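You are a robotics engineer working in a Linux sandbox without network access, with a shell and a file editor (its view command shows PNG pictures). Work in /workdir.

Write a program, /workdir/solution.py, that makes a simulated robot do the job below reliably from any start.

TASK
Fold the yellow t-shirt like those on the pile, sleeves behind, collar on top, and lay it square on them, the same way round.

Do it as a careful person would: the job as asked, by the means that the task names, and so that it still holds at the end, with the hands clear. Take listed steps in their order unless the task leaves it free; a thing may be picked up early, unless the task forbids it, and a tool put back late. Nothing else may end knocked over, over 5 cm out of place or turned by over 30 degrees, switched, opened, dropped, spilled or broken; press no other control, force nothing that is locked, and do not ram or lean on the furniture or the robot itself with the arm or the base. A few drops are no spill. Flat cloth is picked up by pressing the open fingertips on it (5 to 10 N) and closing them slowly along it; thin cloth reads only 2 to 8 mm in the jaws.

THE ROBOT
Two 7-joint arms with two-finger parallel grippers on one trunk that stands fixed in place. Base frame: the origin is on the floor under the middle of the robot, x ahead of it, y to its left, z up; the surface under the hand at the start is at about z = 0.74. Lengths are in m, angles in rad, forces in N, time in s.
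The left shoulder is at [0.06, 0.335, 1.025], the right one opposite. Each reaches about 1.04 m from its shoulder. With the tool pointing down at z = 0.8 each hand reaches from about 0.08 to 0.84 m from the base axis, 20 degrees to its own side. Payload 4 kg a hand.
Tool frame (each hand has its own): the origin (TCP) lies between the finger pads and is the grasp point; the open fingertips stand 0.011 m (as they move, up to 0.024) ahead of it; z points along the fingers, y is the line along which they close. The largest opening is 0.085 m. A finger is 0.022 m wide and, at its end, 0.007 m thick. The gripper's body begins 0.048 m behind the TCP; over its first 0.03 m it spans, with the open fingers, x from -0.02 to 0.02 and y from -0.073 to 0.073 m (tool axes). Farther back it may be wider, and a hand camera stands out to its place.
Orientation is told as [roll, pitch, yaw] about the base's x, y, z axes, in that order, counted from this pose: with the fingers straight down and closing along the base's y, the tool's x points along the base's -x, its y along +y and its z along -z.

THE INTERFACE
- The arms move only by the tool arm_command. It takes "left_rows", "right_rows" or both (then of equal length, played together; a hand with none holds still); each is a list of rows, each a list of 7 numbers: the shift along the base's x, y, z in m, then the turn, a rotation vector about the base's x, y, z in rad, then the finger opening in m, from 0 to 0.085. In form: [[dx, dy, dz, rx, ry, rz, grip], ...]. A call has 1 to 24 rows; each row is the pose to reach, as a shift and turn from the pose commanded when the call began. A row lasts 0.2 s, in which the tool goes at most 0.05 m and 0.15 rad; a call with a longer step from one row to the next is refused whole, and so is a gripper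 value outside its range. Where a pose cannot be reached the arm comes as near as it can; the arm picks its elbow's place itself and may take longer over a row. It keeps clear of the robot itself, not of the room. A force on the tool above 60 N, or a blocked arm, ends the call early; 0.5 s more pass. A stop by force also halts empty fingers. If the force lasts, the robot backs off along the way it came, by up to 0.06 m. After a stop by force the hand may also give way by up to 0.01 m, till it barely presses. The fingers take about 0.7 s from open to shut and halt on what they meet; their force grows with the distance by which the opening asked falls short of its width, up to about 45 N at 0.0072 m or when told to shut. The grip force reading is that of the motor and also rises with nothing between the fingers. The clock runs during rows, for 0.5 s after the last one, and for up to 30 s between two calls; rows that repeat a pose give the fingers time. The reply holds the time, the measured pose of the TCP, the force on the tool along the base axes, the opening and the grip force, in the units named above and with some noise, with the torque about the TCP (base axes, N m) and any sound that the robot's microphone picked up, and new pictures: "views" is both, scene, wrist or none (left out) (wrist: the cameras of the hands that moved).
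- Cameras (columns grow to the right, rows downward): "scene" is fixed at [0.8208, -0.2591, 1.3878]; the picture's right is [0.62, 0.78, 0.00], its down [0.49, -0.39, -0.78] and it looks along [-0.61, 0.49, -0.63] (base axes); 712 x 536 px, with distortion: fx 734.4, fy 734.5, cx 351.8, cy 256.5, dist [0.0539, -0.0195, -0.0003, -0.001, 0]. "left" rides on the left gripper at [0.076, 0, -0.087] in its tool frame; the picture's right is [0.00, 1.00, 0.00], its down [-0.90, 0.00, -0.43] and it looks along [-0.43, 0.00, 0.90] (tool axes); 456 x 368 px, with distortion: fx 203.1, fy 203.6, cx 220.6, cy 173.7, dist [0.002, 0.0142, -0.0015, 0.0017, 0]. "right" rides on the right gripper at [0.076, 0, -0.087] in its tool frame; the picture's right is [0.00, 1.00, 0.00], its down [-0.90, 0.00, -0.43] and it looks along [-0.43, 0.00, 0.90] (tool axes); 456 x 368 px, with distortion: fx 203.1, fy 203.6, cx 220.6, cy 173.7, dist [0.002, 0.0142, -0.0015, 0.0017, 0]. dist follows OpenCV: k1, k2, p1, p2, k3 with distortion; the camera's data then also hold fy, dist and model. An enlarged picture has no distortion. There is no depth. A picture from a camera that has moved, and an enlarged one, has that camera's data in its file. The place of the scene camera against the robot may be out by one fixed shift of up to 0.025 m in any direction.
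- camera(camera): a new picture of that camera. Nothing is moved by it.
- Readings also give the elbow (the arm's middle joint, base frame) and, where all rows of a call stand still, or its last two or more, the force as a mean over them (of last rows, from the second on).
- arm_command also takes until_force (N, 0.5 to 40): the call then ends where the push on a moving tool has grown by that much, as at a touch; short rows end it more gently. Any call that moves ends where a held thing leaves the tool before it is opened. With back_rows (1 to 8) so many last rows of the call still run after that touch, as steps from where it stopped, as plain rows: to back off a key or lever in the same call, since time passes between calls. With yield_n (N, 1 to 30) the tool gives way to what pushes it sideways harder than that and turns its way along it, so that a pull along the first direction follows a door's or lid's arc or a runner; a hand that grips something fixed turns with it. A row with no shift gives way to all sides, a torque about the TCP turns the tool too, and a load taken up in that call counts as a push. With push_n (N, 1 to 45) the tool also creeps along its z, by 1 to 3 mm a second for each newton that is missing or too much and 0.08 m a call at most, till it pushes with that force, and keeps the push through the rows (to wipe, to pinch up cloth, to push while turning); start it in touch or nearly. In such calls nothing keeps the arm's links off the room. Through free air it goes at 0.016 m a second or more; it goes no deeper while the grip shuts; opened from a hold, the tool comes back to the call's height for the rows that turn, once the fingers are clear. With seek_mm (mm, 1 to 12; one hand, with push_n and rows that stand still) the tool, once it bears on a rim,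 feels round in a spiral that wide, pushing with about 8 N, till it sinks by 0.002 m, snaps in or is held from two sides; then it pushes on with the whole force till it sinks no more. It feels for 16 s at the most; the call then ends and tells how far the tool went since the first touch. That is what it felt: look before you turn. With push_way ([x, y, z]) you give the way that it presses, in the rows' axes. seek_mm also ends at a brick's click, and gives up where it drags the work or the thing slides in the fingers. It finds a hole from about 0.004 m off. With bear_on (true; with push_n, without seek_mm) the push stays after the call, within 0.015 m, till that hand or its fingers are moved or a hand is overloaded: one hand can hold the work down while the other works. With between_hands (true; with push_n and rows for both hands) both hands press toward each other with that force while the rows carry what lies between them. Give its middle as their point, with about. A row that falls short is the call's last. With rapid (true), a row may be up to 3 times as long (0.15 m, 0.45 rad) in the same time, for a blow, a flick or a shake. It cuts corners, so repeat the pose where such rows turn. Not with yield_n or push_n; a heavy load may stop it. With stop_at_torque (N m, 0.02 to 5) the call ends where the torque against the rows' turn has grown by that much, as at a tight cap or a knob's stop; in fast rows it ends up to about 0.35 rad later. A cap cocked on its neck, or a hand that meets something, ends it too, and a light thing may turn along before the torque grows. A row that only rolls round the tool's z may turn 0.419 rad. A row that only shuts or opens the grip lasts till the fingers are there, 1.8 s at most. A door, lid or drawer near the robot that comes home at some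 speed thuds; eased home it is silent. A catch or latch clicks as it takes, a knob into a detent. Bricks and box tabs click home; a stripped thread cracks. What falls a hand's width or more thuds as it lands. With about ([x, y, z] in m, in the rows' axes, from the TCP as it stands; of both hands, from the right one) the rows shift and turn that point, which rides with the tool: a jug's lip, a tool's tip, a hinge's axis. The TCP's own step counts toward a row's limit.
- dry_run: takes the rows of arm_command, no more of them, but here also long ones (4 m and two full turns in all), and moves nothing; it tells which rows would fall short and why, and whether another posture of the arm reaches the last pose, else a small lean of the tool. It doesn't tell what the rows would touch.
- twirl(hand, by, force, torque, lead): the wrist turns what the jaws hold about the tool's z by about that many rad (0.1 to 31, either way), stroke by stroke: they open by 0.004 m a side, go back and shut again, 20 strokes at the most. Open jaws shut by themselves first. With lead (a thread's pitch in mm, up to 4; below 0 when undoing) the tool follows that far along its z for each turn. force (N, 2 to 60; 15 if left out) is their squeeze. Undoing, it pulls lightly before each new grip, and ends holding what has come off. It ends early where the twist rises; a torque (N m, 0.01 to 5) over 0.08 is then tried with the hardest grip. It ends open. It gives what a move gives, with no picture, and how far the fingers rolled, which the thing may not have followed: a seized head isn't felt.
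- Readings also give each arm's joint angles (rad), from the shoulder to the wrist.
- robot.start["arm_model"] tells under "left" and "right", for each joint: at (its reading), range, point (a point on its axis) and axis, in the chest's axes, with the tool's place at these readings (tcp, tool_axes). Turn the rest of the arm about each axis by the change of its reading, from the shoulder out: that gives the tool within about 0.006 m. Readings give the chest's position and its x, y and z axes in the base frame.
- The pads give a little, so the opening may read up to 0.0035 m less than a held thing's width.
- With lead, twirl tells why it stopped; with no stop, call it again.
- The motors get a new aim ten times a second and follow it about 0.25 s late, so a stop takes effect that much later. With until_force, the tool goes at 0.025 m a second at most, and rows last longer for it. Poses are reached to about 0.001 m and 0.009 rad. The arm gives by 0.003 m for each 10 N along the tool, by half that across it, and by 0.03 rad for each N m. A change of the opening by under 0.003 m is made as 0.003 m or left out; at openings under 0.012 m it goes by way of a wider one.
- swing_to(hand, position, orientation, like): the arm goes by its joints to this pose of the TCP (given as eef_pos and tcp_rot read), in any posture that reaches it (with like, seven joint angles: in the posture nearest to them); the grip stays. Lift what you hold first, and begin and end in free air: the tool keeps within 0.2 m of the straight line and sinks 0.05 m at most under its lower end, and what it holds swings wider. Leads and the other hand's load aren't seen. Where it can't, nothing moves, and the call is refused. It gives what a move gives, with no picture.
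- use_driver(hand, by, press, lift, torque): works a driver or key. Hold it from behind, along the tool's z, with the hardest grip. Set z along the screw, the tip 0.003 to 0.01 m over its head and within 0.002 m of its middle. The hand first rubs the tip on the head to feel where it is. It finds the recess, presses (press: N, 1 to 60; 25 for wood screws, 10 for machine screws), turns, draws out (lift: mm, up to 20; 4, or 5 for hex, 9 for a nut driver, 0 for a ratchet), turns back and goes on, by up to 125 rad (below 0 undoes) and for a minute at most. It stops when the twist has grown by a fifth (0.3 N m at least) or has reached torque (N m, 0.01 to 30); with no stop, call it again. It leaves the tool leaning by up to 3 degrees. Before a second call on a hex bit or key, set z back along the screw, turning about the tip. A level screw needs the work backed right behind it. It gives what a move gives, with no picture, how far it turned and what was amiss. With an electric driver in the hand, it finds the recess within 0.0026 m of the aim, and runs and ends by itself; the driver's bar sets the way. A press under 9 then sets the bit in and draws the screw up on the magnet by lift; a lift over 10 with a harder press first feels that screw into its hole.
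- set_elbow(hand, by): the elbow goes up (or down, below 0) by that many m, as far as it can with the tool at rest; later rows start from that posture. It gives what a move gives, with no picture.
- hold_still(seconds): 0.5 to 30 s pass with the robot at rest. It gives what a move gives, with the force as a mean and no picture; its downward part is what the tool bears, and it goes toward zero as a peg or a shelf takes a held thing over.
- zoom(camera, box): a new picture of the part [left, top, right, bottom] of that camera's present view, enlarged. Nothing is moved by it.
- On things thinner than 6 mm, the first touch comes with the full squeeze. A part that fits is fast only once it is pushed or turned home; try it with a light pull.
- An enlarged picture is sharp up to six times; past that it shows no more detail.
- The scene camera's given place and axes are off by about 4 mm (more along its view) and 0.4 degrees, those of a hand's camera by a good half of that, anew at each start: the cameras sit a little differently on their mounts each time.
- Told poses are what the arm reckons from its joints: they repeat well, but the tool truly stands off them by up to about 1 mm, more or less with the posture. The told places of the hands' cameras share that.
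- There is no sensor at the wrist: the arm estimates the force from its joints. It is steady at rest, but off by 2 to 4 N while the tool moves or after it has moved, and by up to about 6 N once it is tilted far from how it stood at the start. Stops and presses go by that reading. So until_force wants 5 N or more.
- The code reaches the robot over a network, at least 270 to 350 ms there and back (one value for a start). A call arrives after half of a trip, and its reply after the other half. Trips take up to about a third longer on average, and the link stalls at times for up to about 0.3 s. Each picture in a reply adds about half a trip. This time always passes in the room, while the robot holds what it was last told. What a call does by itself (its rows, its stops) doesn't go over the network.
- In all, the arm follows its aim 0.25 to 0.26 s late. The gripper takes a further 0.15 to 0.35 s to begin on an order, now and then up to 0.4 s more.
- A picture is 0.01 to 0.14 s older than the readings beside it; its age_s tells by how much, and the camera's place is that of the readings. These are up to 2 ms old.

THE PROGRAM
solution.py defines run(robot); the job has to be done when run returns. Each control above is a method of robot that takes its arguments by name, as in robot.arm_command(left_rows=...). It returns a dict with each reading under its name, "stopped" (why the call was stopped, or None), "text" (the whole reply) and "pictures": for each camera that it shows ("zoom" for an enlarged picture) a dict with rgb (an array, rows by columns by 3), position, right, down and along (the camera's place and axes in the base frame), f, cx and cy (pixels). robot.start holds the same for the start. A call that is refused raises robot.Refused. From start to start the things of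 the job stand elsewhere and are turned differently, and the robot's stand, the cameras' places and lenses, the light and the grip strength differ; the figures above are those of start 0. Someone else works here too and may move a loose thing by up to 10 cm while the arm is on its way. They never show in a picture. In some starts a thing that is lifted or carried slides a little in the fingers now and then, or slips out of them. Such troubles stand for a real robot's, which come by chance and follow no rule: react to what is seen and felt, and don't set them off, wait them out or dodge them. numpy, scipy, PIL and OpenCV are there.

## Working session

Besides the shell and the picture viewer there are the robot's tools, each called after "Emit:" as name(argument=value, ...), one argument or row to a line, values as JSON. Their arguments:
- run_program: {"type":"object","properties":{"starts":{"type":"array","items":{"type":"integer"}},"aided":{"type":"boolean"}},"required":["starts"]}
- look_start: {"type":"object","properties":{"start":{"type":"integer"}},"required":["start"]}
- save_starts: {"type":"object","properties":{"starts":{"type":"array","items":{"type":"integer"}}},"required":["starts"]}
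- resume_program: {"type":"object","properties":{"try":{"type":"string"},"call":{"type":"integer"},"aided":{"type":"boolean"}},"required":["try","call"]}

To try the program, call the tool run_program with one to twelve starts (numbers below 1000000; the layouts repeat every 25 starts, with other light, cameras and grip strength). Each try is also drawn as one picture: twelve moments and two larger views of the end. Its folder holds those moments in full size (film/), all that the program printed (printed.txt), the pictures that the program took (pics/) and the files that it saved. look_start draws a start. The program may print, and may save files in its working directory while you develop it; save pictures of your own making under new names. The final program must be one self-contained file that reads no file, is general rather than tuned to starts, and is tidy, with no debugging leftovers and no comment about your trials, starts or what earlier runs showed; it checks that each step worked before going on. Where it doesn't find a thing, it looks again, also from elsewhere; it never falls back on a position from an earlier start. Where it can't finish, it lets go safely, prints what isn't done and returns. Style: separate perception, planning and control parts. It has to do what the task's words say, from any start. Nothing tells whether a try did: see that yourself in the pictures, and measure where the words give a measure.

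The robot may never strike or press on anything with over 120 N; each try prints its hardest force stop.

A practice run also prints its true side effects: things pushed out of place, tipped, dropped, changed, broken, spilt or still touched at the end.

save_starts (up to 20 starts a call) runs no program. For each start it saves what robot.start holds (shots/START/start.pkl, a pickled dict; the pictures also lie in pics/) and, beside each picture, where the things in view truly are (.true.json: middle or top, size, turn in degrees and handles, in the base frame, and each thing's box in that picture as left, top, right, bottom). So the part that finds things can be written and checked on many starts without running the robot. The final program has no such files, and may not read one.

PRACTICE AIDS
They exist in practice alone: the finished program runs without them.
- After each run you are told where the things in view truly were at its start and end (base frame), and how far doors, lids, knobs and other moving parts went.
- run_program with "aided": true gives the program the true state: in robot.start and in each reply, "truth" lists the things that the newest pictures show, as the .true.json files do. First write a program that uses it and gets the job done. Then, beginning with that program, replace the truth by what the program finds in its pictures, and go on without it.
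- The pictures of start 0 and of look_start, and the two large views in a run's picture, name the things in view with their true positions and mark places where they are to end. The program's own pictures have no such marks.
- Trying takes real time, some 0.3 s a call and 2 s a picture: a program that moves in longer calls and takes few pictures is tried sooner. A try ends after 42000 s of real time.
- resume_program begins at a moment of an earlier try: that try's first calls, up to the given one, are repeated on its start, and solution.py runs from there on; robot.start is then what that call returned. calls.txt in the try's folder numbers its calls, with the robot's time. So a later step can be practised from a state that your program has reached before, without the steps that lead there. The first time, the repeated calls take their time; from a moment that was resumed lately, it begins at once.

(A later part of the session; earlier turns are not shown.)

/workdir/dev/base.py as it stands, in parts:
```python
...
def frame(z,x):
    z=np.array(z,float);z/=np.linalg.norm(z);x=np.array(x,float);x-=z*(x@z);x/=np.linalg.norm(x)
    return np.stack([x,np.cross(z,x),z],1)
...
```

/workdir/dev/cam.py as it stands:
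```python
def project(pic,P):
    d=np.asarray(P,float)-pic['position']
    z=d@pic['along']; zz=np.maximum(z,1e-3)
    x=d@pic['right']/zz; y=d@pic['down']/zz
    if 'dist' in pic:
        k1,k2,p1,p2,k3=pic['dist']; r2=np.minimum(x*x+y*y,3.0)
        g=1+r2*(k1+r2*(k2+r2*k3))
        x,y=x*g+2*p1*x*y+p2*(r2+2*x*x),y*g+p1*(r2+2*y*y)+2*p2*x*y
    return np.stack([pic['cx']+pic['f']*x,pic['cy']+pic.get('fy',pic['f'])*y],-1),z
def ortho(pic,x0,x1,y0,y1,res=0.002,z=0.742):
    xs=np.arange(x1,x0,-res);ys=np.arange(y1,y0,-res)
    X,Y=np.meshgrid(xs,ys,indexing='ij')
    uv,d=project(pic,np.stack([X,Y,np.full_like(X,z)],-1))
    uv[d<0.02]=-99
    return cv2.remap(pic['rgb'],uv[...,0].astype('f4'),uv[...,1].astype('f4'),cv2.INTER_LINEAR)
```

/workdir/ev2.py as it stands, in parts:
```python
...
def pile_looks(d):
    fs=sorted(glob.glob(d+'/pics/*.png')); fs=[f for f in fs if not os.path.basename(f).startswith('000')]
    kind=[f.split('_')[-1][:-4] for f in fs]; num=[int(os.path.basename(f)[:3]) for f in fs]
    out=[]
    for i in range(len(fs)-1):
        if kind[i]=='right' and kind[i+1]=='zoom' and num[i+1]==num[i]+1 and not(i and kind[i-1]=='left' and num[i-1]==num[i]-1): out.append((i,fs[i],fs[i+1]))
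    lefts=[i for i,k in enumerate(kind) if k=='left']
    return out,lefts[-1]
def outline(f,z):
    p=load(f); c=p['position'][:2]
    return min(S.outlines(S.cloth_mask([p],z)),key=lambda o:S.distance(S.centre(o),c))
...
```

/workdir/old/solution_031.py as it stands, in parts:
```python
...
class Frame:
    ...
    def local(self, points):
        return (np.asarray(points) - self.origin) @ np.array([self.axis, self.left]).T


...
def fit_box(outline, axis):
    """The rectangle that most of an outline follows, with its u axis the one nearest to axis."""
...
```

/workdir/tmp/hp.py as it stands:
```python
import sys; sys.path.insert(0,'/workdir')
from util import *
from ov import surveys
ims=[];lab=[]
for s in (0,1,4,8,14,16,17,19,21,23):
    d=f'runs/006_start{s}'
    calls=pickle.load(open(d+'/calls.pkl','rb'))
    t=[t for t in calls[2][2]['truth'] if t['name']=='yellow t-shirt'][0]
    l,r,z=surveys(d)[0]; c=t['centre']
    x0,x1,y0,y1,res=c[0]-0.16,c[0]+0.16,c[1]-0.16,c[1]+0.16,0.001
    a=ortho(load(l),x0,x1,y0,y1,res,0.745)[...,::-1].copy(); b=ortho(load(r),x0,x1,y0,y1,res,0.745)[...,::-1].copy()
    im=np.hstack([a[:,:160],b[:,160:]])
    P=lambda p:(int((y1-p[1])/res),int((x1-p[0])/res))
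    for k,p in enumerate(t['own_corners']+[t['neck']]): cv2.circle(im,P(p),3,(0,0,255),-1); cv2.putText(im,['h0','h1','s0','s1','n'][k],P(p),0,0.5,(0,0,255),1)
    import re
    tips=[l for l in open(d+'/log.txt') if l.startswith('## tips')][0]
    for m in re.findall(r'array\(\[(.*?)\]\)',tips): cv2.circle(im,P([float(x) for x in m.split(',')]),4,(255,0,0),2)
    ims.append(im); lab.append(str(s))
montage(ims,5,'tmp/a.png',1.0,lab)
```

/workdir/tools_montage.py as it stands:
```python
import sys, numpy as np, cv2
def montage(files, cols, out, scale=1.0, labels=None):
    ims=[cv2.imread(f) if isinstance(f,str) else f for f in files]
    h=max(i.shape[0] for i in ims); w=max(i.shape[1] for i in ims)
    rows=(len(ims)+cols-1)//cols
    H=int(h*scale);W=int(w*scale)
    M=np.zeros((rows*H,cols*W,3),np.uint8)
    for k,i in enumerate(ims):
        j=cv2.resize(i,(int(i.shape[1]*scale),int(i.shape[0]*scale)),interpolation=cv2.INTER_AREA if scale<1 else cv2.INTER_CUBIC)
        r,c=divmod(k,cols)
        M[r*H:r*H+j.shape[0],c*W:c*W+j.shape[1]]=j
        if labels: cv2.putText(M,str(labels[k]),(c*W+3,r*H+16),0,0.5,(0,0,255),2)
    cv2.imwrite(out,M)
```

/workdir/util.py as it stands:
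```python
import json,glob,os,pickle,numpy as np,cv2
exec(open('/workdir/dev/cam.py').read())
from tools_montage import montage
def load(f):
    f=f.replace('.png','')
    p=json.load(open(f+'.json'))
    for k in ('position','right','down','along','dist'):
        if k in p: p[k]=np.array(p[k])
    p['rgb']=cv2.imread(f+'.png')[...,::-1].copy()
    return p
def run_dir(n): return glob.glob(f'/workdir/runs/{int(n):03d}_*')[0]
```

```bash
cd /workdir; cat src/d_arms.py; ls runs; cat ev2.py hp5.py
```

```text
# ======================================================================== control

class Spoiled(Exception):
    """A step went wrong, and the shirt has to be spread out anew."""


class Stuck(Exception):
    """The job cannot be finished."""


class Arms:
    """Moves of the two arms, told as poses and waypoints."""

    TOLD = np.diag([-1.0, 1.0, -1.0])

    def __init__(self, robot):
        self.robot = robot
        self.state = robot.start
        self.opening = {hand: 0.085 for hand in HANDS}
        self.farthest = np.inf

    def axes(self, hand):
        return Rotation.from_euler('xyz', self.state[hand + '_tcp_rot']).as_matrix() @ self.TOLD

    def pose(self, hand):
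        position, axes = self.state[hand + '_eef_pos'], self.axes(hand)
        lean = unit(axes[:2, 2]) * np.degrees(np.arccos(np.clip(-axes[2, 2], -1, 1)))
        turn = heading(swing_rotation(lean).inv().apply(axes[:, 0]))
        return np.array([*position, unwrapped(hand, position, turn), *lean, self.opening[hand]])

    def is_at(self, hand, pose):
        return distance(self.pose(hand)[:3], pose[:3]) < 0.04

    def shut(self):
        return [hand for hand in HANDS if self.opening[hand] < 0.005]

    def holds(self, hand):
        return self.state[hand + '_opening'] > 0.0012

    def push_up(self, hand):
        return self.state[hand + '_wrist_force'][2]

    def photo(self, hand):
        return self.robot.camera(camera=hand)['pictures'][hand]

    def close_up(self, hand, picture, points):
        return self.robot.zoom(camera=hand, box=zoom_box(picture, points))['pictures']['zoom']

    def swing(self, hand, pose):
        """Go to a pose by the joints, into the plain posture; by rows if that is refused."""
        angles = Rotation.from_matrix(tool_axes(pose) @ self.TOLD).as_euler('xyz')
        try:
            self.state = self.robot.swing_to(hand=hand, position=pose[:3].tolist(), orientation=angles.tolist(), like=plain_posture(hand, pose))
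        except self.robot.Refused:
            note('refused')
            self.move({hand: pose})

    def unwind(self, hand):
        """Bring an empty hand's arm back into its plain posture if it has wound itself up."""
        here, other = self.pose(hand), self.pose(OTHER[hand])
        winding = abs(np.subtract(self.state[hand + '_joint angles'], plain_posture(hand, here)))
        if (winding[[0, 2, 4]] < (1.0, 1.7, 1.5)).all():
            return
        note('unwind', hand, winding)
        xy = [0.47, SIDE[hand] * max(min(SIDE[hand] * here[1], 0.45), SIDE[hand] * other[1] + 0.28)]
        self.move({hand: holding(hand, xy, 0.95, bearing(hand, xy), 30, here[6])})
        self.swing(hand, holding(hand, xy, 0.98, bearing(hand, xy), 15))

    def go(self, poses):
        """Take empty hands to poses in free air, by the joints where rows do not get them there; whether they arrived."""
        for hand in poses:
            self.unwind(hand)
        if self.move(poses):
            for hand, pose in poses.items():
                if not self.is_at(hand, pose):
                    note('late', hand)
                    self.swing(hand, pose)
        return all(self.is_at(hand, pose) for hand, pose in poses.items())

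    def track(self, ways):
        """Poses row by row through waypoints, which name hands and may set 'rows' or 'step'; kept off the wall."""
        now = {hand: self.pose(hand) for hand in HANDS if any(hand in way for way in ways)}
        track = []
        for way in ways:
            goal = {hand: way.get(hand, pose) for hand, pose in now.items()}
            goal = {hand: shifted(pose, [min(self.farthest - fingertips(pose)[0], 0), 0, 0]) for hand, pose in goal.items()}
            step, count = way.get('step', 0.047), way.get('rows', 1)
            for hand in now:
                turns = Rotation.from_matrix([tool_axes(pose) for pose in np.linspace(now[hand], goal[hand], 7)])
                count = max(count, distance(now[hand][:3], goal[hand][:3]) / step,
                            6 * (turns[1:] * turns[:-1].inv()).magnitude().max() / 0.14)
            count = int(np.ceil(count))
            track += [{hand: now[hand] + (goal[hand] - now[hand]) * k / count for hand in now} for k in range(1, count + 1)]
            now = goal
        return track

    def rows(self, hand, poses):
        origin, axes = self.pose(hand)[:3], self.axes(hand)
        return [[*(pose[:3] - origin).tolist(), *Rotation.from_matrix(tool_axes(pose) @ axes.T).as_rotvec().tolist(),
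                 float(np.clip(pose[6], 0, 0.085))] for pose in poses]

    def move(self, *ways, **options):
        """Follow waypoints, going on past rows that fall short; False if the arms were stopped."""
        misses = 0
        while ways and misses < 6:
            track = self.track(ways)
            part, hands = track[:24], list(track[0])
            rows = {hand + '_rows': self.rows(hand, [row[hand] for row in part]) for hand in hands}
            self.state = self.robot.arm_command(**rows, **options)
            gaps = [max(distance(self.pose(hand)[:3], row[hand][:3]) for hand in hands) for row in part]
            arrived = gaps[-1] < 0.015 and not self.state['stopped']
            last = len(part) - 1 if arrived else int(np.argmin(gaps))
            self.opening.update({hand: part[last][hand][6] for hand in hands})
            if self.state['stopped']:
                return False
            misses += not arrived
            ways = track[last + 1:] if arrived or len(track) == 1 else track[min(last + 1 + misses, len(track) - 1):]
        return True

    def carry(self, *ways, **options):
        """Follow waypoints with pinched cloth, and make sure that it is still held."""
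        if not self.move(*ways, **options):
            raise Spoiled(f"the arms were stopped: {self.state['stopped']}")
        if not all(self.holds(hand) for hand in self.shut()):
            raise Spoiled('the cloth slipped out of the fingers')

    def deliver(self, *ways):
        """Carry cloth to where it is to be released, and make sure that the hands got there."""
        if not self.move(*ways) or not all(self.is_at(hand, ways[-1][hand]) for hand in self.shut()):
            raise Spoiled('the hands did not get to their place')

    def touch(self, hand, pose, clearance, force):
        """Lower a hand toward a pose until it bears on something, and lift it again; gives how far above the pose that was."""
        above = {hand: shifted(pose, [0, 0, clearance])}
        self.move({hand: raised(hand, pose, clearance + 0.05)}, above)
        before = self.push_up(hand)
        self.move({hand: pose}, until_force=force)
        height = self.pose(hand)[2] - pose[2] + max(self.push_up(hand) - before, 0) / 10000
        note('touch', height, self.push_up(hand) - before)
        self.move(above, {hand: raised(hand, pose, clearance + 0.05)})
        return height

    def press(self, grips, least):
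        """Set the fingertips down at the grips and correct their height until each presses gently."""
        before = {hand: self.push_up(hand) for hand in grips}
        if not self.move({**{hand: shifted(pose, [0, 0, 0.02]) for hand, pose in grips.items()}, 'step': 0.035}, {**grips, 'rows': 2}):
            return False
        for _ in range(2):
            forces = {hand: self.push_up(hand) - before[hand] for hand in grips}
            note('press', {h: round(f, 1) for h, f in forces.items()})
            if all(least < force < 16 for force in forces.values()):
                break
            self.move({hand: shifted(self.pose(hand), [0, 0, np.clip((force - 9) / 2500, -0.004, 0.004) - force / 3300])
                       for hand, force in forces.items()})
        return True

    def pinch(self, grips, middle, least=2.5):
        """Press the fingertips on the cloth and shut them; an empty hand tries again nearer to the cloth's middle."""
        for _ in range(3):
            if not self.press(grips, least):
                break
            self.move({hand: shifted(self.pose(hand), 0, 0.0) for hand in grips})
            grips = {hand: shifted(pose, at(0.008 * unit(middle - pose[:2]), 0)) for hand, pose in grips.items() if not self.holds(hand)}
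            if not grips:
                return True
            note('empty', *grips)
            self.move({hand: shifted(self.pose(hand), [0, 0, 0.04]) for hand in grips},
                      {**{hand: shifted(pose, [0, 0, 0.04]) for hand, pose in grips.items()}, 'rows': 4})
        return False

    def let_go(self, hands, onward=(0, 0), rise=0.03):
        """Open the fingers, draw them on a little so that the cloth drops flat, and lift them."""
        poses = {hand: self.pose(hand) for hand in hands}
        drawn = {hand: moved(hand, pose, at(onward, rise), 0.035) for hand, pose in poses.items()}
        self.move({hand: shifted(pose, [0, 0, 0.001], 0.035) for hand, pose in poses.items()},
                  {**{hand: shifted(pose, [0, 0, 0.003], 0.035) for hand, pose in poses.items()}, 'rows': 4},
                  {**drawn, 'step': 0.025 if rise < 0.02 else 0.047},
                  {hand: raised(hand, pose, 0.11 - rise) for hand, pose in drawn.items()})

    def smooth_open(self, spots, z, opening):
        """Set pinched cloth down on a surface at height z and open the fingers along it, which spreads the pinch."""
        now = {hand: self.pose(hand) for hand in spots}

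        def low(z, opening, rows=1):
            return {**{hand: pinching(hand, xy, z, now[hand][3], tilt_of(now[hand]), opening) for hand, xy in spots.items()}, 'rows': rows}
        self.move(low(z, 0.0, 2))
        if not self.move(low(z, 0.02, 2), low(z, opening, 5), low(z, opening, 2), low(z + 0.05, opening),
                         {hand: raised(hand, low(z, opening)[hand], 0.12) for hand in spots}):
            self.let_go(spots)

    def shake(self, width=0.06):
        """Shake what hangs from the hands to and fro."""
        poses = {hand: self.pose(hand) for hand in self.shut()}
        self.carry(*({**{hand: shifted(pose, [dx, 0, 0]) for hand, pose in poses.items()}, 'step': 0.14}
                     for dx in width * np.array([1, -1, 1, -1, 1, -1, 0, 0, 0])), rapid=True)

    def pull_taut(self, middle, z, most):
        """Draw the hands apart until the cloth between them is taut; gives the half distance at which it barely is."""
        self.move(abreast(middle, most, z, 15), until_force=5)
        left, right = (fingertips(self.pose(hand)) for hand in HANDS)
        tension = np.subtract(self.state['left_wrist_force'], self.state['right_wrist_force']) @ unit(right - left) / 2
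        note('taut', distance(left, right) / 2, tension)
        return distance(left, right) / 2 - max(tension - 1.5, 0) / 600
003_start0
004_start0
005_start0
005_start1
005_start10
005_start13
005_start14
005_start17
005_start19
005_start21
005_start23
005_start7
005_start8
005_start9
006_start0
006_start1
006_start13
006_start14
006_start16
006_start17
006_start19
006_start21
006_start23
006_start24
006_start4
006_start8
007_start1
007_start11
007_start13
007_start18
007_start2
007_start3
007_start4
007_start5
007_start6
007_start7
007_start8
007_start9
008_start1
008_start12
008_start13
008_start16
008_start18
008_start19
008_start2
008_start3
008_start5
008_start6
008_start7
008_start9
009_start0
009_start1
009_start10
009_start12
009_start13
009_start19
009_start2
009_start23
009_start24
009_start3
009_start4
009_start9
010_start12
010_start13
010_start16
010_start3
010_start6
010_start9
011_start100
011_start103
011_start105
011_start106
011_start108
011_start110
011_start113
011_start116
011_start118
011_start121
011_start123
011_start124
012_start100
013_start0
013_start10
013_start13
013_start16
013_start19
013_start21
013_start23
013_start24
013_start3
013_start5
013_start6
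013_start8
014_start0
014_start10
014_start13
014_start16
014_start3
014_start5
014_start6
015_start200
015_start203
015_start205
015_start206
015_start208
015_start210
015_start213
015_start216
015_start219
015_start221
015_start223
015_start224
016_start12
016_start13
016_start14
016_start16
016_start17
016_start18
016_start21
016_start24
016_start3
016_start4
016_start5
016_start6
017_start300
017_start303
017_start304
017_start305
017_start306
017_start313
017_start314
017_start316
017_start317
017_start321
017_start323
017_start324
018_start0
018_start1
018_start2
018_start3
018_start4
018_start5
018_start6
018_start7
019_start400
019_start402
019_start404
019_start405
019_start408
019_start410
019_start413
019_start414
019_start417
019_start421
019_start423
019_start424
020_start0
020_start1
020_start2
020_start3
020_start4
020_start5
020_start6
020_start7
021_start500
021_start503
021_start504
021_start505
021_start506
021_start508
021_start510
021_start514
021_start517
021_start521
021_start523
021_start524
022_start0
022_start1
022_start2
022_start3
022_start4
022_start5
022_start6
022_start7
023_start600
023_start603
023_start604
023_start605
023_start606
023_start608
023_start610
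023_start614
023_start617
023_start621
023_start623
023_start624
024_start700
024_start703
024_start704
024_start705
024_start706
024_start708
024_start710
024_start714
024_start717
024_start721
024_start723
024_start724
025_start800
025_start803
025_start804
025_start805
025_start806
025_start808
025_start810
025_start814
025_start817
025_start821
025_start823
025_start824
026_start0
026_start1
026_start2
026_start3
026_start4
026_start5
026_start6
026_start7
027_start901
027_start902
027_start904
027_start905
027_start907
027_start912
027_start913
027_start916
027_start917
027_start918
027_start919
027_start922
028_start1000
028_start1003
028_start1006
028_start1008
028_start1009
028_start1010
028_start1011
028_start1014
028_start1015
028_start1020
028_start1021
028_start1023
029_start1101
029_start1102
029_start1104
029_start1105
029_start1107
029_start1112
029_start1113
029_start1116
029_start1117
029_start1118
029_start1119
029_start1122
030_start1200
030_start1202
030_start1203
030_start1205
030_start1207
030_start1209
030_start1211
030_start1213
030_start1216
030_start1218
030_start1221
030_start1224
031_start1301
031_start1304
031_start1305
031_start1306
031_start1308
031_start1310
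031_start1312
031_start1314
031_start1315
031_start1317
031_start1320
031_start1323
"""ev2.py run: the last lay of a clean run in the pile's frame (pile as seen just before), and the last look"""
import sys
from util import *
import importlib.util
sp=importlib.util.spec_from_file_location('S','/workdir/old/solution_030.py'); S=importlib.util.module_from_spec(sp); sp.loader.exec_module(S)
def pile_looks(d):
    fs=sorted(glob.glob(d+'/pics/*.png')); fs=[f for f in fs if not os.path.basename(f).startswith('000')]
    kind=[f.split('_')[-1][:-4] for f in fs]; num=[int(os.path.basename(f)[:3]) for f in fs]
    out=[]
    for i in range(len(fs)-1):
        if kind[i]=='right' and kind[i+1]=='zoom' and num[i+1]==num[i]+1 and not(i and kind[i-1]=='left' and num[i-1]==num[i]-1): out.append((i,fs[i],fs[i+1]))
    lefts=[i for i,k in enumerate(kind) if k=='left']
    return out,lefts[-1]
def outline(f,z):
    p=load(f); c=p['position'][:2]
    return min(S.outlines(S.cloth_mask([p],z)),key=lambda o:S.distance(S.centre(o),c))
def view(f,z,F,h=0.17,px=400):
    p=load(f); g=(np.moveaxis(np.indices((px,px)),0,-1)-px/2)*(-2*h/px)
    P=F.origin+g@np.array([F.axis,F.left]); rgb,_=S.top_view(p,z,P)
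    return rgb[...,::-1].astype('u1').copy(), lambda q:np.rint(px/2-F.local(q)[...,::-1]*px/(2*h)).astype('i4')
ims=[];lab=[]
for d in sorted(glob.glob(f'runs/{int(sys.argv[1]):03d}_*')):
    s=d.split('start')[1]
    if sys.argv[2:] and s not in sys.argv[2:]: continue
    L,last=pile_looks(d)
    before=[l for l in L if l[0]<last][-1]; after=[l for l in L if l[0]>last]
    pile=S.fit_box(outline(before[1],0.778),(1,0)); F=pile.frame
    o=outline(after[0][1],0.796); b=S.fit_box(o,F.axis); u,v=F.local(o).T
    oe=outline(after[-1][1],0.796); be=S.fit_box(oe,F.axis)
    col=S.find_collar(load(after[-1][2]),0.82,S.far_edge(be))
    m=lambda x:np.round(np.array(x)*1000).astype(int).tolist()
    print(s,'pile',m(pile[1:3]),'| laid: far,near,left,right over true pile',m([u.max()-.122,-u.min()-.122,v.max()-.1075,-v.min()-.1075]),'off',m(F.local(b.frame.origin)),'turn',round(b.frame.heading-F.heading),
      '| end: size',m(be[1:3]),'ext',m(np.ptp(be.frame.local(oe),axis=0)),'fill',round(be.fill,2),'out',m(S.overhang(oe,be)),'collar',round(col.clarity,1),m(be.frame.local(col.point)))
    im,px=view(after[0][2],0.796,F)
    cv2.polylines(im,[px(S.corners(F,.244,.215))],True,(0,0,255),1); cv2.polylines(im,[px(S.corners(F,.294,.265))],True,(255,255,255),1)
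    ims.append(im); lab.append(s)
montage(ims,4,'tmp/a.png',1.0,lab)
from hp import *
R=[]
for r in map(int,sys.argv[1:]):
    for d in sorted(glob.glob(f'runs/{r:03d}_*')):
        for k,(gs,gp,gh,gb,ga) in enumerate(lays(d)):
            so=shirt(gs,0.745); po=shirt(gp,0.75)
            if S.area(so)<0.08 or S.area(po)>0.08: continue
            st=S.measure_shirt(so,(1,0)); L,Rr=S.flanks(st,1),S.flanks(st,-1)
            pb=S.fit_box(po,(1,0))
            pile=S.fit_box(min(S.outlines(S.cloth_mask([load(gb[0])],0.778)),key=lambda o:S.distance(S.centre(o),load(gb[0])['position'][:2])),(1,0))
            o=min(S.outlines(S.cloth_mask([load(ga[0])],0.796)),key=lambda o:S.distance(S.centre(o),pile.frame.origin)); b=S.fit_box(o,pile.frame.axis); u,v=pile.frame.local(o).T
            col=S.find_collar(load(ga[1]),0.82,S.far_edge(b))
            print(d.split('start')[1]+'ab'[k],'L',m(L[[0,1,2,3,5,7,9]]),'R',m(Rr[[0,1,2,3,5,7,9]]),'packet',m(pb[1:3]),'laid',m(b[1:3]),'v',m([v.max(),-v.min()]),'collar v',m(pile.frame.local(col.point)[1]))
            R.append([*L,*Rr,pb.width,b.width,v.max(),-v.min(),pile.frame.local(col.point)[1]])
R=np.array(R); print('median',m(np.median(R,0))); print('sd',m(R.std(0)))
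```

```bash
cd /workdir; python hp5.py 30; python hp5.py 31; diff old/solution_030.py old/solution_031.py
```

```text
1200a L [101, 100, 99, 99, 100, 100, 103] R [78, 77, 79, 82, 90, 97, 102] packet [230, 203] laid [235, 208] v [109, 103] collar v 19
1202a L [103, 102, 101, 100, 103, 105, 103] R [126, 121, 116, 113, 108, 103, 98] packet [225, 221] laid [227, 227] v [114, 120] collar v 3
1203a L [113, 110, 109, 108, 108, 106, 104] R [96, 99, 97, 97, 97, 99, 103] packet [232, 206] laid [224, 204] v [101, 109] collar v -7
1205a L [120, 116, 109, 107, 104, 101, 100] R [102, 102, 101, 98, 97, 96, 99] packet [226, 215] laid [235, 215] v [110, 109] collar v -2
1207a L [100, 100, 98, 100, 103, 103, 105] R [114, 118, 116, 112, 111, 109, 105] packet [232, 217] laid [235, 229] v [103, 138] collar v -18
1207b L [104, 105, 105, 105, 106, 104, 100] R [84, 85, 86, 85, 87, 93, 101] packet [224, 199] laid [230, 207] v [104, 111] collar v -17
1209a L [113, 111, 109, 109, 110, 109, 110] R [111, 109, 105, 102, 101, 104, 109] packet [234, 222] laid [244, 234] v [117, 121] collar v 5
1211a L [109, 110, 108, 107, 107, 106, 104] R [104, 104, 101, 100, 101, 103, 105] packet [228, 211] laid [225, 217] v [102, 123] collar v -23
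1216a L [108, 106, 107, 105, 106, 102, 99] R [104, 102, 100, 97, 98, 100, 99] packet [226, 208] laid [233, 213] v [115, 109] collar v 10
1218a L [113, 113, 109, 107, 106, 106, 102] R [87, 87, 85, 89, 96, 100, 104] packet [221, 211] laid [226, 222] v [117, 110] collar v -11
1221a L [106, 106, 105, 104, 104, 103, 102] R [86, 87, 87, 89, 94, 98, 100] packet [224, 202] laid [231, 213] v [115, 100] collar v 17
1224a L [101, 99, 98, 100, 101, 100, 100] R [104, 99, 99, 98, 98, 99, 100] packet [228, 202] laid [228, 210] v [107, 108] collar v -3
median [107, 106, 106, 105, 105, 105, 104, 103, 103, 102, 103, 101, 99, 98, 97, 97, 98, 100, 100, 102, 210, 214, 110, 109, -2]
sd [6, 5, 4, 3, 3, 3, 3, 3, 3, 3, 13, 13, 11, 9, 7, 6, 5, 4, 3, 3, 7, 9, 6, 10, 13]
1301a L [97, 94, 93, 95, 99, 100, 106] R [115, 115, 114, 113, 112, 108, 103] packet [230, 216] laid [232, 218] v [113, 110] collar v 1
1305a L [104, 102, 100, 101, 99, 103, 101] R [136, 130, 126, 120, 115, 107, 101] packet [230, 222] laid [232, 230] v [112, 132] collar v -13
1306a L [123, 119, 110, 108, 106, 102, 101] R [109, 107, 104, 102, 102, 103, 101] packet [229, 220] laid [230, 230] v [120, 119] collar v -4
1308a L [102, 103, 101, 100, 100, 99, 97] R [100, 99, 97, 97, 100, 100, 99] packet [230, 210] laid [226, 216] v [116, 104] collar v -2
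1310a L [96, 95, 96, 98, 99, 99, 103] R [115, 117, 112, 112, 106, 104, 99] packet [226, 215] laid [230, 219] v [115, 111] collar v -1
1312a L [112, 111, 109, 107, 106, 105, 104] R [91, 91, 90, 92, 95, 98, 103] packet [231, 209] laid [231, 219] v [102, 120] collar v -15
1314a L [97, 97, 97, 97, 99, 101, 101] R [110, 109, 104, 103, 102, 100, 98] packet [234, 210] laid [232, 223] v [106, 126] collar v -3
1315a L [119, 115, 112, 109, 110, 109, 108] R [78, 80, 82, 83, 93, 102, 107] packet [230, 224] laid [231, 235] v [122, 119] collar v -4
1317a L [101, 102, 103, 105, 109, 113, 113] R [101, 105, 102, 103, 109, 111, 114] packet [236, 226] laid [232, 229] v [112, 122] collar v -18
1320a L [107, 104, 100, 100, 101, 102, 100] R [118, 118, 116, 114, 109, 105, 98] packet [230, 215] laid [229, 229] v [116, 119] collar v -1
1323a L [103, 101, 99, 101, 104, 104, 104] R [107, 107, 103, 103, 102, 104, 104] packet [228, 214] laid [230, 223] v [111, 118] collar v 0
median [103, 102, 100, 101, 101, 101, 102, 102, 103, 103, 109, 107, 104, 103, 103, 102, 102, 104, 102, 101, 215, 223, 113, 119, -3]
sd [9, 8, 6, 4, 4, 4, 4, 4, 4, 4, 14, 13, 12, 10, 9, 7, 5, 4, 4, 4, 6, 6, 5, 7, 6]
16c16
< LAST_ATTEMPT, TIME_LIMIT = 900, 1350
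---
> LAST_ATTEMPT, TIME_LIMIT = 780, 1100
492c492
<         line = half + (0.004 if hand == same else 0.0155 - 0.0025 * side)
---
>         line = half + (0.001 if hand == same else 0.0125 - 0.0045 * side)
534,535c534,538
< def corner_grip(hand, outline, frame, turn, tilt):
<     """The pinch that gathers all layers at a far corner of the folded shirt, with one finger on the very edge; gives point and pinch."""
---
> def corner_grip(hand, outline, frame, wished, tilt):
>     """The pinch that gathers all layers near a far corner of the folded shirt, with one finger on the very edge; gives point and pinch.
> 
>     A hand that cannot turn as wished closes more aslant, and is set farther in to keep that finger off the corner's tip.
>     """
540,543c543,548
<     spot = frame.point(far - bite / 2, side * (min(flank, 0.11) - 0.026))
<     turn, tilt = level_angles(hand, [at(spot, TABLE_Z)], frame.heading + turn, tilt)
<     closing = Frame(spot, side * across(direction(turn)))
<     ahead, aside = closing.local(outline).T
---
>     spot = frame.point(far - bite / 2, side * (min(flank, 0.104) - 0.026))
>     turn, tilt = level_angles(hand, [at(spot, TABLE_Z)], frame.heading + wished, tilt)
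>     inset = min(0.0008 * abs(turn - frame.heading - wished), 0.015)
>     closing = Frame(spot - side * inset * frame.left, side * across(direction(turn)))
>     without_collar = outline - np.outer(np.maximum(u - far - 0.003, 0), frame.axis)
>     ahead, aside = closing.local(without_collar).T
1248c1253
<             if self.take(plan.grips, 4.5):
---
>             if self.take(plan.grips, 7):
```

```bash
cd /workdir; python ev2.py 30; python ev2.py 31; ls runs/031_start1305; cat runs/031_start1305/*.txt | tail -30 | cut -c1-400
```

```text
1200 pile [226, 206] | laid: far,near,left,right over true pile [13, -8, 2, -5] off [6, 3] turn 1 | end: size [234, 207] ext [248, 211] fill 0.9 out 12 collar 2.3 [58, 16]
1202 pile [222, 200] | laid: far,near,left,right over true pile [-4, -5, 7, 13] off [-1, -4] turn 3 | end: size [228, 227] ext [239, 233] fill 0.9 out 9 collar 2.5 [53, 7]
1203 pile [222, 200] | laid: far,near,left,right over true pile [2, -10, -6, 1] off [2, -4] turn 0 | end: size [225, 204] ext [237, 211] fill 0.9 out 11 collar 2.7 [51, -3]
1205 pile [223, 201] | laid: far,near,left,right over true pile [8, 2, 2, 1] off [0, 3] turn 3 | end: size [232, 213] ext [245, 220] fill 0.87 out 9 collar 2.4 [52, -7]
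1207 pile [224, 203] | laid: far,near,left,right over true pile [7, -10, -3, 4] off [5, -2] turn -3 | end: size [230, 208] ext [244, 215] fill 0.88 out 12 collar 2.6 [65, -13]
1209 pile [224, 202] | laid: far,near,left,right over true pile [6, 0, 9, 13] off [1, -1] turn 1 | end: size [245, 234] ext [253, 240] fill 0.91 out 6 collar 2.5 [68, 5]
1211 pile [224, 202] | laid: far,near,left,right over true pile [1, -9, -6, 16] off [2, -10] turn 1 | end: size [226, 217] ext [237, 221] fill 0.91 out 8 collar 2.6 [55, -13]
1213 pile [227, 205] | laid: far,near,left,right over true pile [12, -6, 24, 9] off [5, 7] turn -4 | end: size [234, 232] ext [244, 241] fill 0.89 out 8 collar 2.4 [51, 1]
1216 pile [225, 200] | laid: far,near,left,right over true pile [4, -6, 7, 2] off [3, 2] turn 3 | end: size [234, 212] ext [246, 217] fill 0.89 out 10 collar 2.5 [58, 4]
1218 pile [224, 202] | laid: far,near,left,right over true pile [0, -7, 9, 2] off [0, 3] turn -2 | end: size [227, 223] ext [240, 226] fill 0.91 out 11 collar 2.4 [58, -9]
1221 pile [223, 202] | laid: far,near,left,right over true pile [4, -8, 8, -7] off [3, 7] turn 0 | end: size [231, 212] ext [240, 216] fill 0.91 out 7 collar 2.6 [60, 9]
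1224 pile [223, 199] | laid: far,near,left,right over true pile [10, -10, 0, 0] off [3, -2] turn 1 | end: size [228, 210] ext [244, 212] fill 0.91 out 14 collar 2.6 [61, -2]
1301 pile [224, 202] | laid: far,near,left,right over true pile [11, -11, 5, 3] off [6, 2] turn -1 | end: size [232, 219] ext [244, 223] fill 0.91 out 9 collar 2.6 [58, 0]
1304 pile [224, 201] | laid: far,near,left,right over true pile [4, -2, 3, 9] off [-2, -2] turn 1 | end: size [236, 223] ext [246, 229] fill 0.9 out 9 collar 2.5 [61, 4]
1305 pile [226, 204] | laid: far,near,left,right over true pile [-3, 1, 5, 25] off [-4, -12] turn 4 | end: size [233, 233] ext [245, 242] fill 0.88 out 9 collar 2.6 [54, -6]
1306 pile [225, 204] | laid: far,near,left,right over true pile [0, 0, 12, 11] off [-3, -1] turn -2 | end: size [231, 230] ext [241, 237] fill 0.9 out 8 collar 2.5 [55, -1]
1308 pile [224, 204] | laid: far,near,left,right over true pile [-3, -4, 8, -3] off [-3, 6] turn 0 | end: size [226, 217] ext [235, 221] fill 0.92 out 8 collar 2.7 [53, -6]
1310 pile [222, 202] | laid: far,near,left,right over true pile [84, -85, 8, 3] off [80, 3] turn 2 | end: size [229, 218] ext [239, 223] fill 0.89 out 8 collar 2.5 [64, -5]
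1312 pile [226, 204] | laid: far,near,left,right over true pile [12, -9, -5, 13] off [5, -9] turn 0 | end: size [229, 218] ext [243, 222] fill 0.89 out 11 collar 2.0 [53, -8]
1314 pile [228, 204] | laid: far,near,left,right over true pile [4, -4, -1, 19] off [2, -13] turn 4 | end: size [231, 223] ext [246, 229] fill 0.9 out 13 collar 2.6 [51, 6]
1315 pile [226, 204] | laid: far,near,left,right over true pile [8, -9, 15, 11] off [6, 0] turn 1 | end: size [231, 235] ext [242, 241] fill 0.9 out 8 collar 2.3 [57, -3]
1317 pile [228, 208] | laid: far,near,left,right over true pile [8, -8, 4, 14] off [4, -5] turn 0 | end: size [233, 229] ext [244, 233] fill 0.9 out 10 collar 2.5 [56, -13]
1320 pile [224, 202] | laid: far,near,left,right over true pile [6, -9, 9, 11] off [5, -2] turn 0 | end: size [230, 229] ext [241, 235] fill 0.9 out 8 collar 2.4 [60, 1]
1323 pile [224, 204] | laid: far,near,left,right over true pile [6, -11, 4, 10] off [5, -4] turn 1 | end: size [229, 222] ext [240, 228] fill 0.91 out 9 collar 2.4 [58, 6]
calls.txt
film
film.png
pics
printed.txt
solution.py
95 227.2 s arm_command
96 227.5 s camera
97 228.3 s zoom
98 234.1 s arm_command
99 234.4 s camera
100 234.9 s camera
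101 237.0 s arm_command
102 238.1 s arm_command
103 239.1 s arm_command
104 242.4 s arm_command
105 247.3 s arm_command
106 250.6 s arm_command
107 256.0 s arm_command
108 261.5 s arm_command
109 261.8 s camera
110 262.5 s zoom
111 264.8 s arm_command
112 266.8 s arm_command
113 276.6 s swing_to
114 280.1 s arm_command
115 283.1 s arm_command
116 284.6 s arm_command
117 285.6 s arm_command
118 287.3 s arm_command
119 290.1 s arm_command
120 291.5 s arm_command
121 295.1 s arm_command
122 295.4 s camera
123 296.2 s zoom
124 298.7 s arm_command
```

```bash
cd /workdir; ls runs/031_start1305/pics | head -80 | tr '\n' ' '; ls runs/031_start1305/film; ls shots | head; cat shots/0/pics/*scene*.true.json 2>/dev/null | head -60; cat > pe.py <<'E'
import sys
from util import *
import importlib.util
sp=importlib.util.spec_from_file_location('S','/workdir/old/solution_031.py'); S=importlib.util.module_from_spec(sp); sp.loader.exec_module(S)
exec(open('ev2.py').read().split('ims=[]')[0].split("sp.loader.exec_module(S)")[1])
m=lambda x:np.round(np.array(x)*1000).astype(int).tolist()
for d in sorted(glob.glob(f'runs/{int(sys.argv[1]):03d}_*')):
    L,last=pile_looks(d)
    o=outline(L[0][1],0.778); b=S.fit_box(o,(1,0))
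    print(d,m(b[1:3]),m(np.ptp(b.frame.local(o),axis=0)))
E
python pe.py 31
```

```text
000_left.json 000_left.png 000_right.json 000_right.png 000_scene.json 000_scene.png 005_left.json 005_left.png 006_right.json 006_right.png 008_right.json 008_right.png 010_zoom.json 010_zoom.png 017_left.json 017_left.png 018_right.json 018_right.png 021_left.json 021_left.png 022_right.json 022_right.png 034_left.json 034_left.png 035_right.json 035_right.png 037_left.json 037_left.png 038_right.json 038_right.png 052_left.json 052_left.png 053_right.json 053_right.png 054_zoom.json 054_zoom.png 055_zoom.json 055_zoom.png 060_left.json 060_left.png 061_right.json 061_right.png 073_left.json 073_left.png 074_right.json 074_right.png 079_right.json 079_right.png 080_left.json 080_left.png 091_left.json 091_left.png 092_right.json 092_right.png 105_left.json 105_left.png 106_right.json 106_right.png 108_left.json 108_left.png 109_right.json 109_right.png 117_left.json 117_left.png 118_right.json 118_right.png 120_zoom.json 120_zoom.png 121_zoom.json 121_zoom.png 123_right.json 123_right.png 124_zoom.json 124_zoom.png 127_left.json 127_left.png 128_right.json 128_right.png 139_right.json 139_right.png 00_0s.png
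01_20s.png
02_41s.png
03_62s.png
04_82s.png
05_102s.png
06_125s.png
07_156s.png
08_185s.png
09_222s.png
10_261s.png
11_299s.png
0
1
10
11
12
13
14
15
16
17
{"time_s": 0.0, "things": [{"name": "yellow t-shirt", "centre": [0.563, 0.125, 0.775], "corners": [[0.463, 0.193, 0.744], [0.537, 0.014, 0.751], [0.649, 0.035, 0.741], [0.606, 0.207, 0.747]], "top_z": 0.871, "own_corners": [[0.49, 0.157, 0.742], [0.569, 0.148, 0.742], [0.546, 0.025, 0.741], [0.532, 0.213, 0.743]], "lies_open": 0.18, "neck": [0.633, 0.045, 0.742], "box": [374, 388, 580, 538]}, {"name": "folded yellow t-shirt", "centre": [0.506, -0.404, 0.771], "size": [0.215, 0.244, 0.021], "yaw": -67.0, "tilt": 0, "foot_top_z": [0.761, 0.781]}, {"name": "folded yellow t-shirt", "centre": [0.514, -0.395, 0.75], "size": [0.215, 0.244, 0.021], "yaw": -69.0, "tilt": 0, "foot_top_z": [0.738, 0.762]}]}runs/031_start1301 [223, 203] [232, 207]
runs/031_start1304 [224, 202] [231, 207]
runs/031_start1305 [226, 204] [232, 210]
runs/031_start1306 [226, 206] [232, 210]
runs/031_start1308 [224, 204] [232, 209]
runs/031_start1310 [222, 202] [230, 207]
runs/031_start1312 [225, 203] [233, 209]
runs/031_start1314 [228, 207] [235, 211]
runs/031_start1315 [226, 206] [234, 212]
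runs/031_start1317 [228, 208] [236, 214]
runs/031_start1320 [225, 204] [233, 209]
runs/031_start1323 [224, 204] [232, 209]
```

View /workdir/runs/031_start1305/film.png

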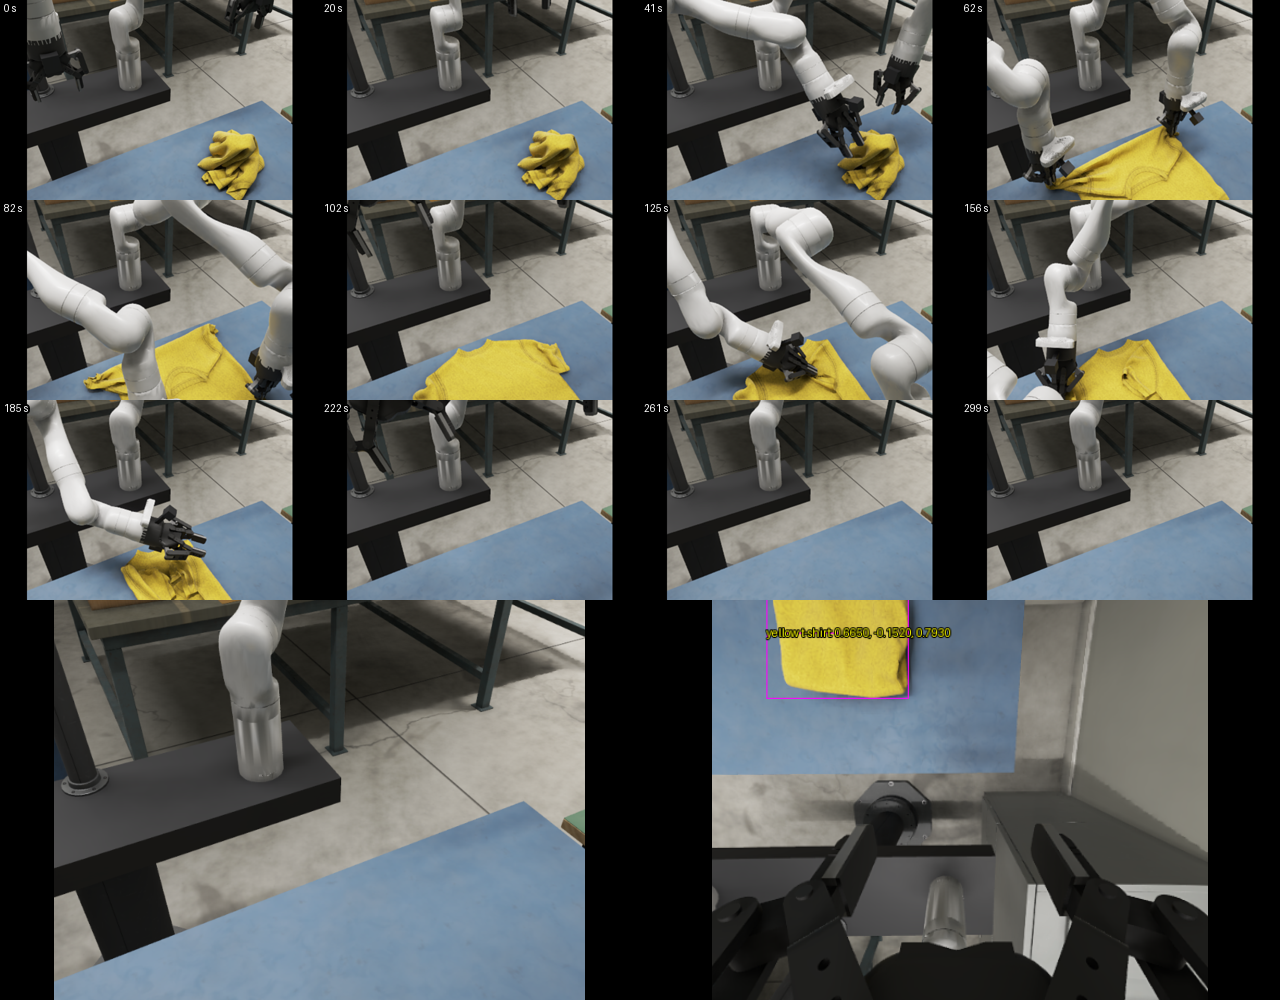

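```bash
cd /workdir; cat hp.py; echo ------; cat hp6.py; echo ------; cat hp7.py; echo -----; cat util.py | head -50
```

```text
"""where the lay's pinches sat against the hem layer"""
import sys
from util import *
import importlib.util
sp=importlib.util.spec_from_file_location('S','/workdir/old/solution_030.py'); S=importlib.util.module_from_spec(sp); sp.loader.exec_module(S)
m=lambda x:np.round(np.array(x)*1000).astype(int).tolist()
def groups(d):
    G=[]
    for f in sorted(glob.glob(d+'/pics/*.png')):
        n=int(os.path.basename(f)[:3])
        if n==0: continue
        if G and n==G[-1][-1][0]+1: G[-1].append((n,f))
        else: G.append([(n,f)])
    return [[f for n,f in g] for g in G]
def tool(p):
    A=np.array([p['right'],p['down'],p['along']]).T@np.array([[0,1,0],[-.902,0,-.431],[-.431,0,.902]])
    return p['position']-A@[.076,0,-.087],A
def shirt(g,z):
    P=[load(f) for f in g if 'zoom' not in f]; c=np.mean([p['position'][:2] for p in P],0)
    return min(S.outlines(S.cloth_mask(P,z)),key=lambda o:S.distance(S.centre(o),c))
def lays(d):
    G=groups(d); info=[]
    for g in G:
        raw=[f for f in g if 'zoom' not in f]
        P=[load(f) for f in raw]
        kind='?'
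        if len(P)==2:
            T=[tool(p) for p in P]
            if all(t[0][2]>1.15 for t in T): kind='look'
            elif all(t[1][2,2]>-0.9 for t in T) and T[0][1][1,0]<0<T[1][1][1,0] and all(t[0][0]>0.6 for t in T): kind='lay'
        elif len(P)==1 and len(g)==2: kind='pile'
        info.append(kind)
    for i,k in enumerate(info):
        if k=='lay':
            L=[j for j in range(i) if info[j]=='look']
            after=next((j for j in range(i,len(G)) if info[j]=='pile'),None)
            before=max(j for j in range(i) if info[j]=='pile')
            yield G[L[-2]],G[L[-1]],G[i],G[before],after and G[after]
if __name__=='__main__':
  ims=[];lab=[]
  for r in (28,29,30):
    for d in sorted(glob.glob(f'runs/{r:03d}_*')):
        for gs,gp,gh,gb,ga in lays(d):
            so=shirt(gs,0.745); po=shirt(gp,0.75)
            if S.area(so)<0.08: print(d,'no strip'); continue
            strip=S.measure_shirt(so,(1,0)); H=S.Frame(strip.frame.point(strip.length,0),strip.frame.axis)
            F=S.Frame(H.point(-0.07,0),H.axis); h=0.15; px=300
            g=(np.moveaxis(np.indices((px,px)),0,-1)-px/2)*(-2*h/px); P=F.origin+g@np.array([F.axis,F.left])
            im=np.zeros((px,px,3),'u1')
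            for f in [f for f in gp if 'zoom' not in f][:1]+[f for f in gp if 'zoom' in f][-2:-1]:
                rgb,_=S.top_view(load(f),0.748,P); k=rgb.max(-1)>0; im[k]=rgb[k][...,::-1]
            to=lambda q:np.rint(px/2-F.local(q)[...,::-1]*px/(2*h)).astype('i4')
            cv2.polylines(im,[to(so)],True,(0,0,255),1)
            line=f'{d[5:8]} {d.split("start")[1]} '
            for f,side in zip(gh,(1,-1)):
                t,A=tool(load(f)); tips=(t+0.02*A[:,2])[:2]; c=S.unit(A[:2,1]); c=c*np.sign(c@H.left)*side
                ends=[tips+c*0.029,tips-c*0.029]
                cv2.line(im,tuple(to(ends[0]).tolist()),tuple(to(ends[1]).tolist()),(0,0,0),2)
                inside=cv2.pointPolygonTest(so.astype('f4'),tuple(map(float,ends[0])),True)
                line+=f'| out {m(H.local(ends[0]))} in {m(H.local(ends[1]))} depth {m(inside)} '
            print(line); ims.append(im[20:200]); lab.append(line[4:9])
  montage(ims,6,'tmp/a.png',1.0,lab)
------
from hp import *
sp=importlib.util.spec_from_file_location('N','/tmp/new.py'); N=importlib.util.module_from_spec(sp); sp.loader.exec_module(N)
ims=[];lab=[]
for r in (28,29,30):
    for d in sorted(glob.glob(f'runs/{r:03d}_*')):
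        for k,(gs,gp,gh,gb,ga) in enumerate(lays(d)):
            so=shirt(gs,0.745); po=shirt(gp,0.75)
            if S.area(so)<0.08 or S.area(po)>0.08: continue
            st=S.measure_shirt(so,(1,0)); H=S.Frame(st.frame.point(st.length,0),st.frame.axis); pb=S.fit_box(po,H.axis)
            pile=S.fit_box(min(S.outlines(S.cloth_mask([load(gb[0])],0.778)),key=lambda o:S.distance(S.centre(o),load(gb[0])['position'][:2])),(1,0))
            line=d.split('start')[1]+'ab'[k]
            for M in (S,N):
                P=M.plan_laying(po,pb,pile,0.782)
                for h,side in S.SIDE.items():
                    g=P.grips[h]; c=S.fingertips(g)[:2]-0.009*S.direction(g[3])*np.sin(np.radians(S.tilt_of(g)))-0.0*S.direction(g[3]); n=side*S.across(S.direction(g[3]))
                    o=H.local(c+n*0.029); i=H.local(c-n*0.029)
                    line+=f' | {h[0]} in from flank {m(S.flanks(st,side)[-1]-side*o[1]):3d} u {m(o[0]):3d} inner v {m(i[1]):3d}'
                line+=' ||'
            print(line)
------
from hp import *
import sv
ims=[];lab=[]
for d in sorted(glob.glob(f'runs/{int(sys.argv[1]):03d}_*')):
    for gs,gp,gh,gb,ga in lays(d):
        so=shirt(gs,0.745); st=S.measure_shirt(so,(1,0))
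        if S.area(so)<0.08: continue
        F=S.Frame(st.frame.point(0.24,0),st.frame.axis); k=0.001
        g=-(np.moveaxis(np.indices((520,290)),0,-1)-[260,145])*k
        im=S.top_view(load(gs[0]),0.747,F.origin+g@np.array([F.axis,F.left]))[0][...,::-1].astype('u1').copy()
        for c in (145-101,145+101): cv2.line(im,(c,0),(c,519),(0,0,255),1)
        F=S.fit_box(shirt(gp,0.75),F.axis).frame
        g=-(np.moveaxis(np.indices((290,290)),0,-1)-145)*k
        im2=S.top_view(load(gp[0]),0.752,F.origin+g@np.array([F.axis,F.left]))[0][...,::-1].astype('u1').copy()
        for c in (145-101,145+101): cv2.line(im2,(c,0),(c,519),(0,0,255),1)
        ims.append(np.vstack([im,im2])); lab.append(d.split('start')[1])
montage(ims,6,'tmp/a.png',1.0,lab)
-----
import json,glob,os,pickle,numpy as np,cv2
exec(open('/workdir/dev/cam.py').read())
from tools_montage import montage
def load(f):
    f=f.replace('.png','')
    p=json.load(open(f+'.json'))
    for k in ('position','right','down','along','dist'):
        if k in p: p[k]=np.array(p[k])
    p['rgb']=cv2.imread(f+'.png')[...,::-1].copy()
    return p
def run_dir(n): return glob.glob(f'/workdir/runs/{int(n):03d}_*')[0]
```

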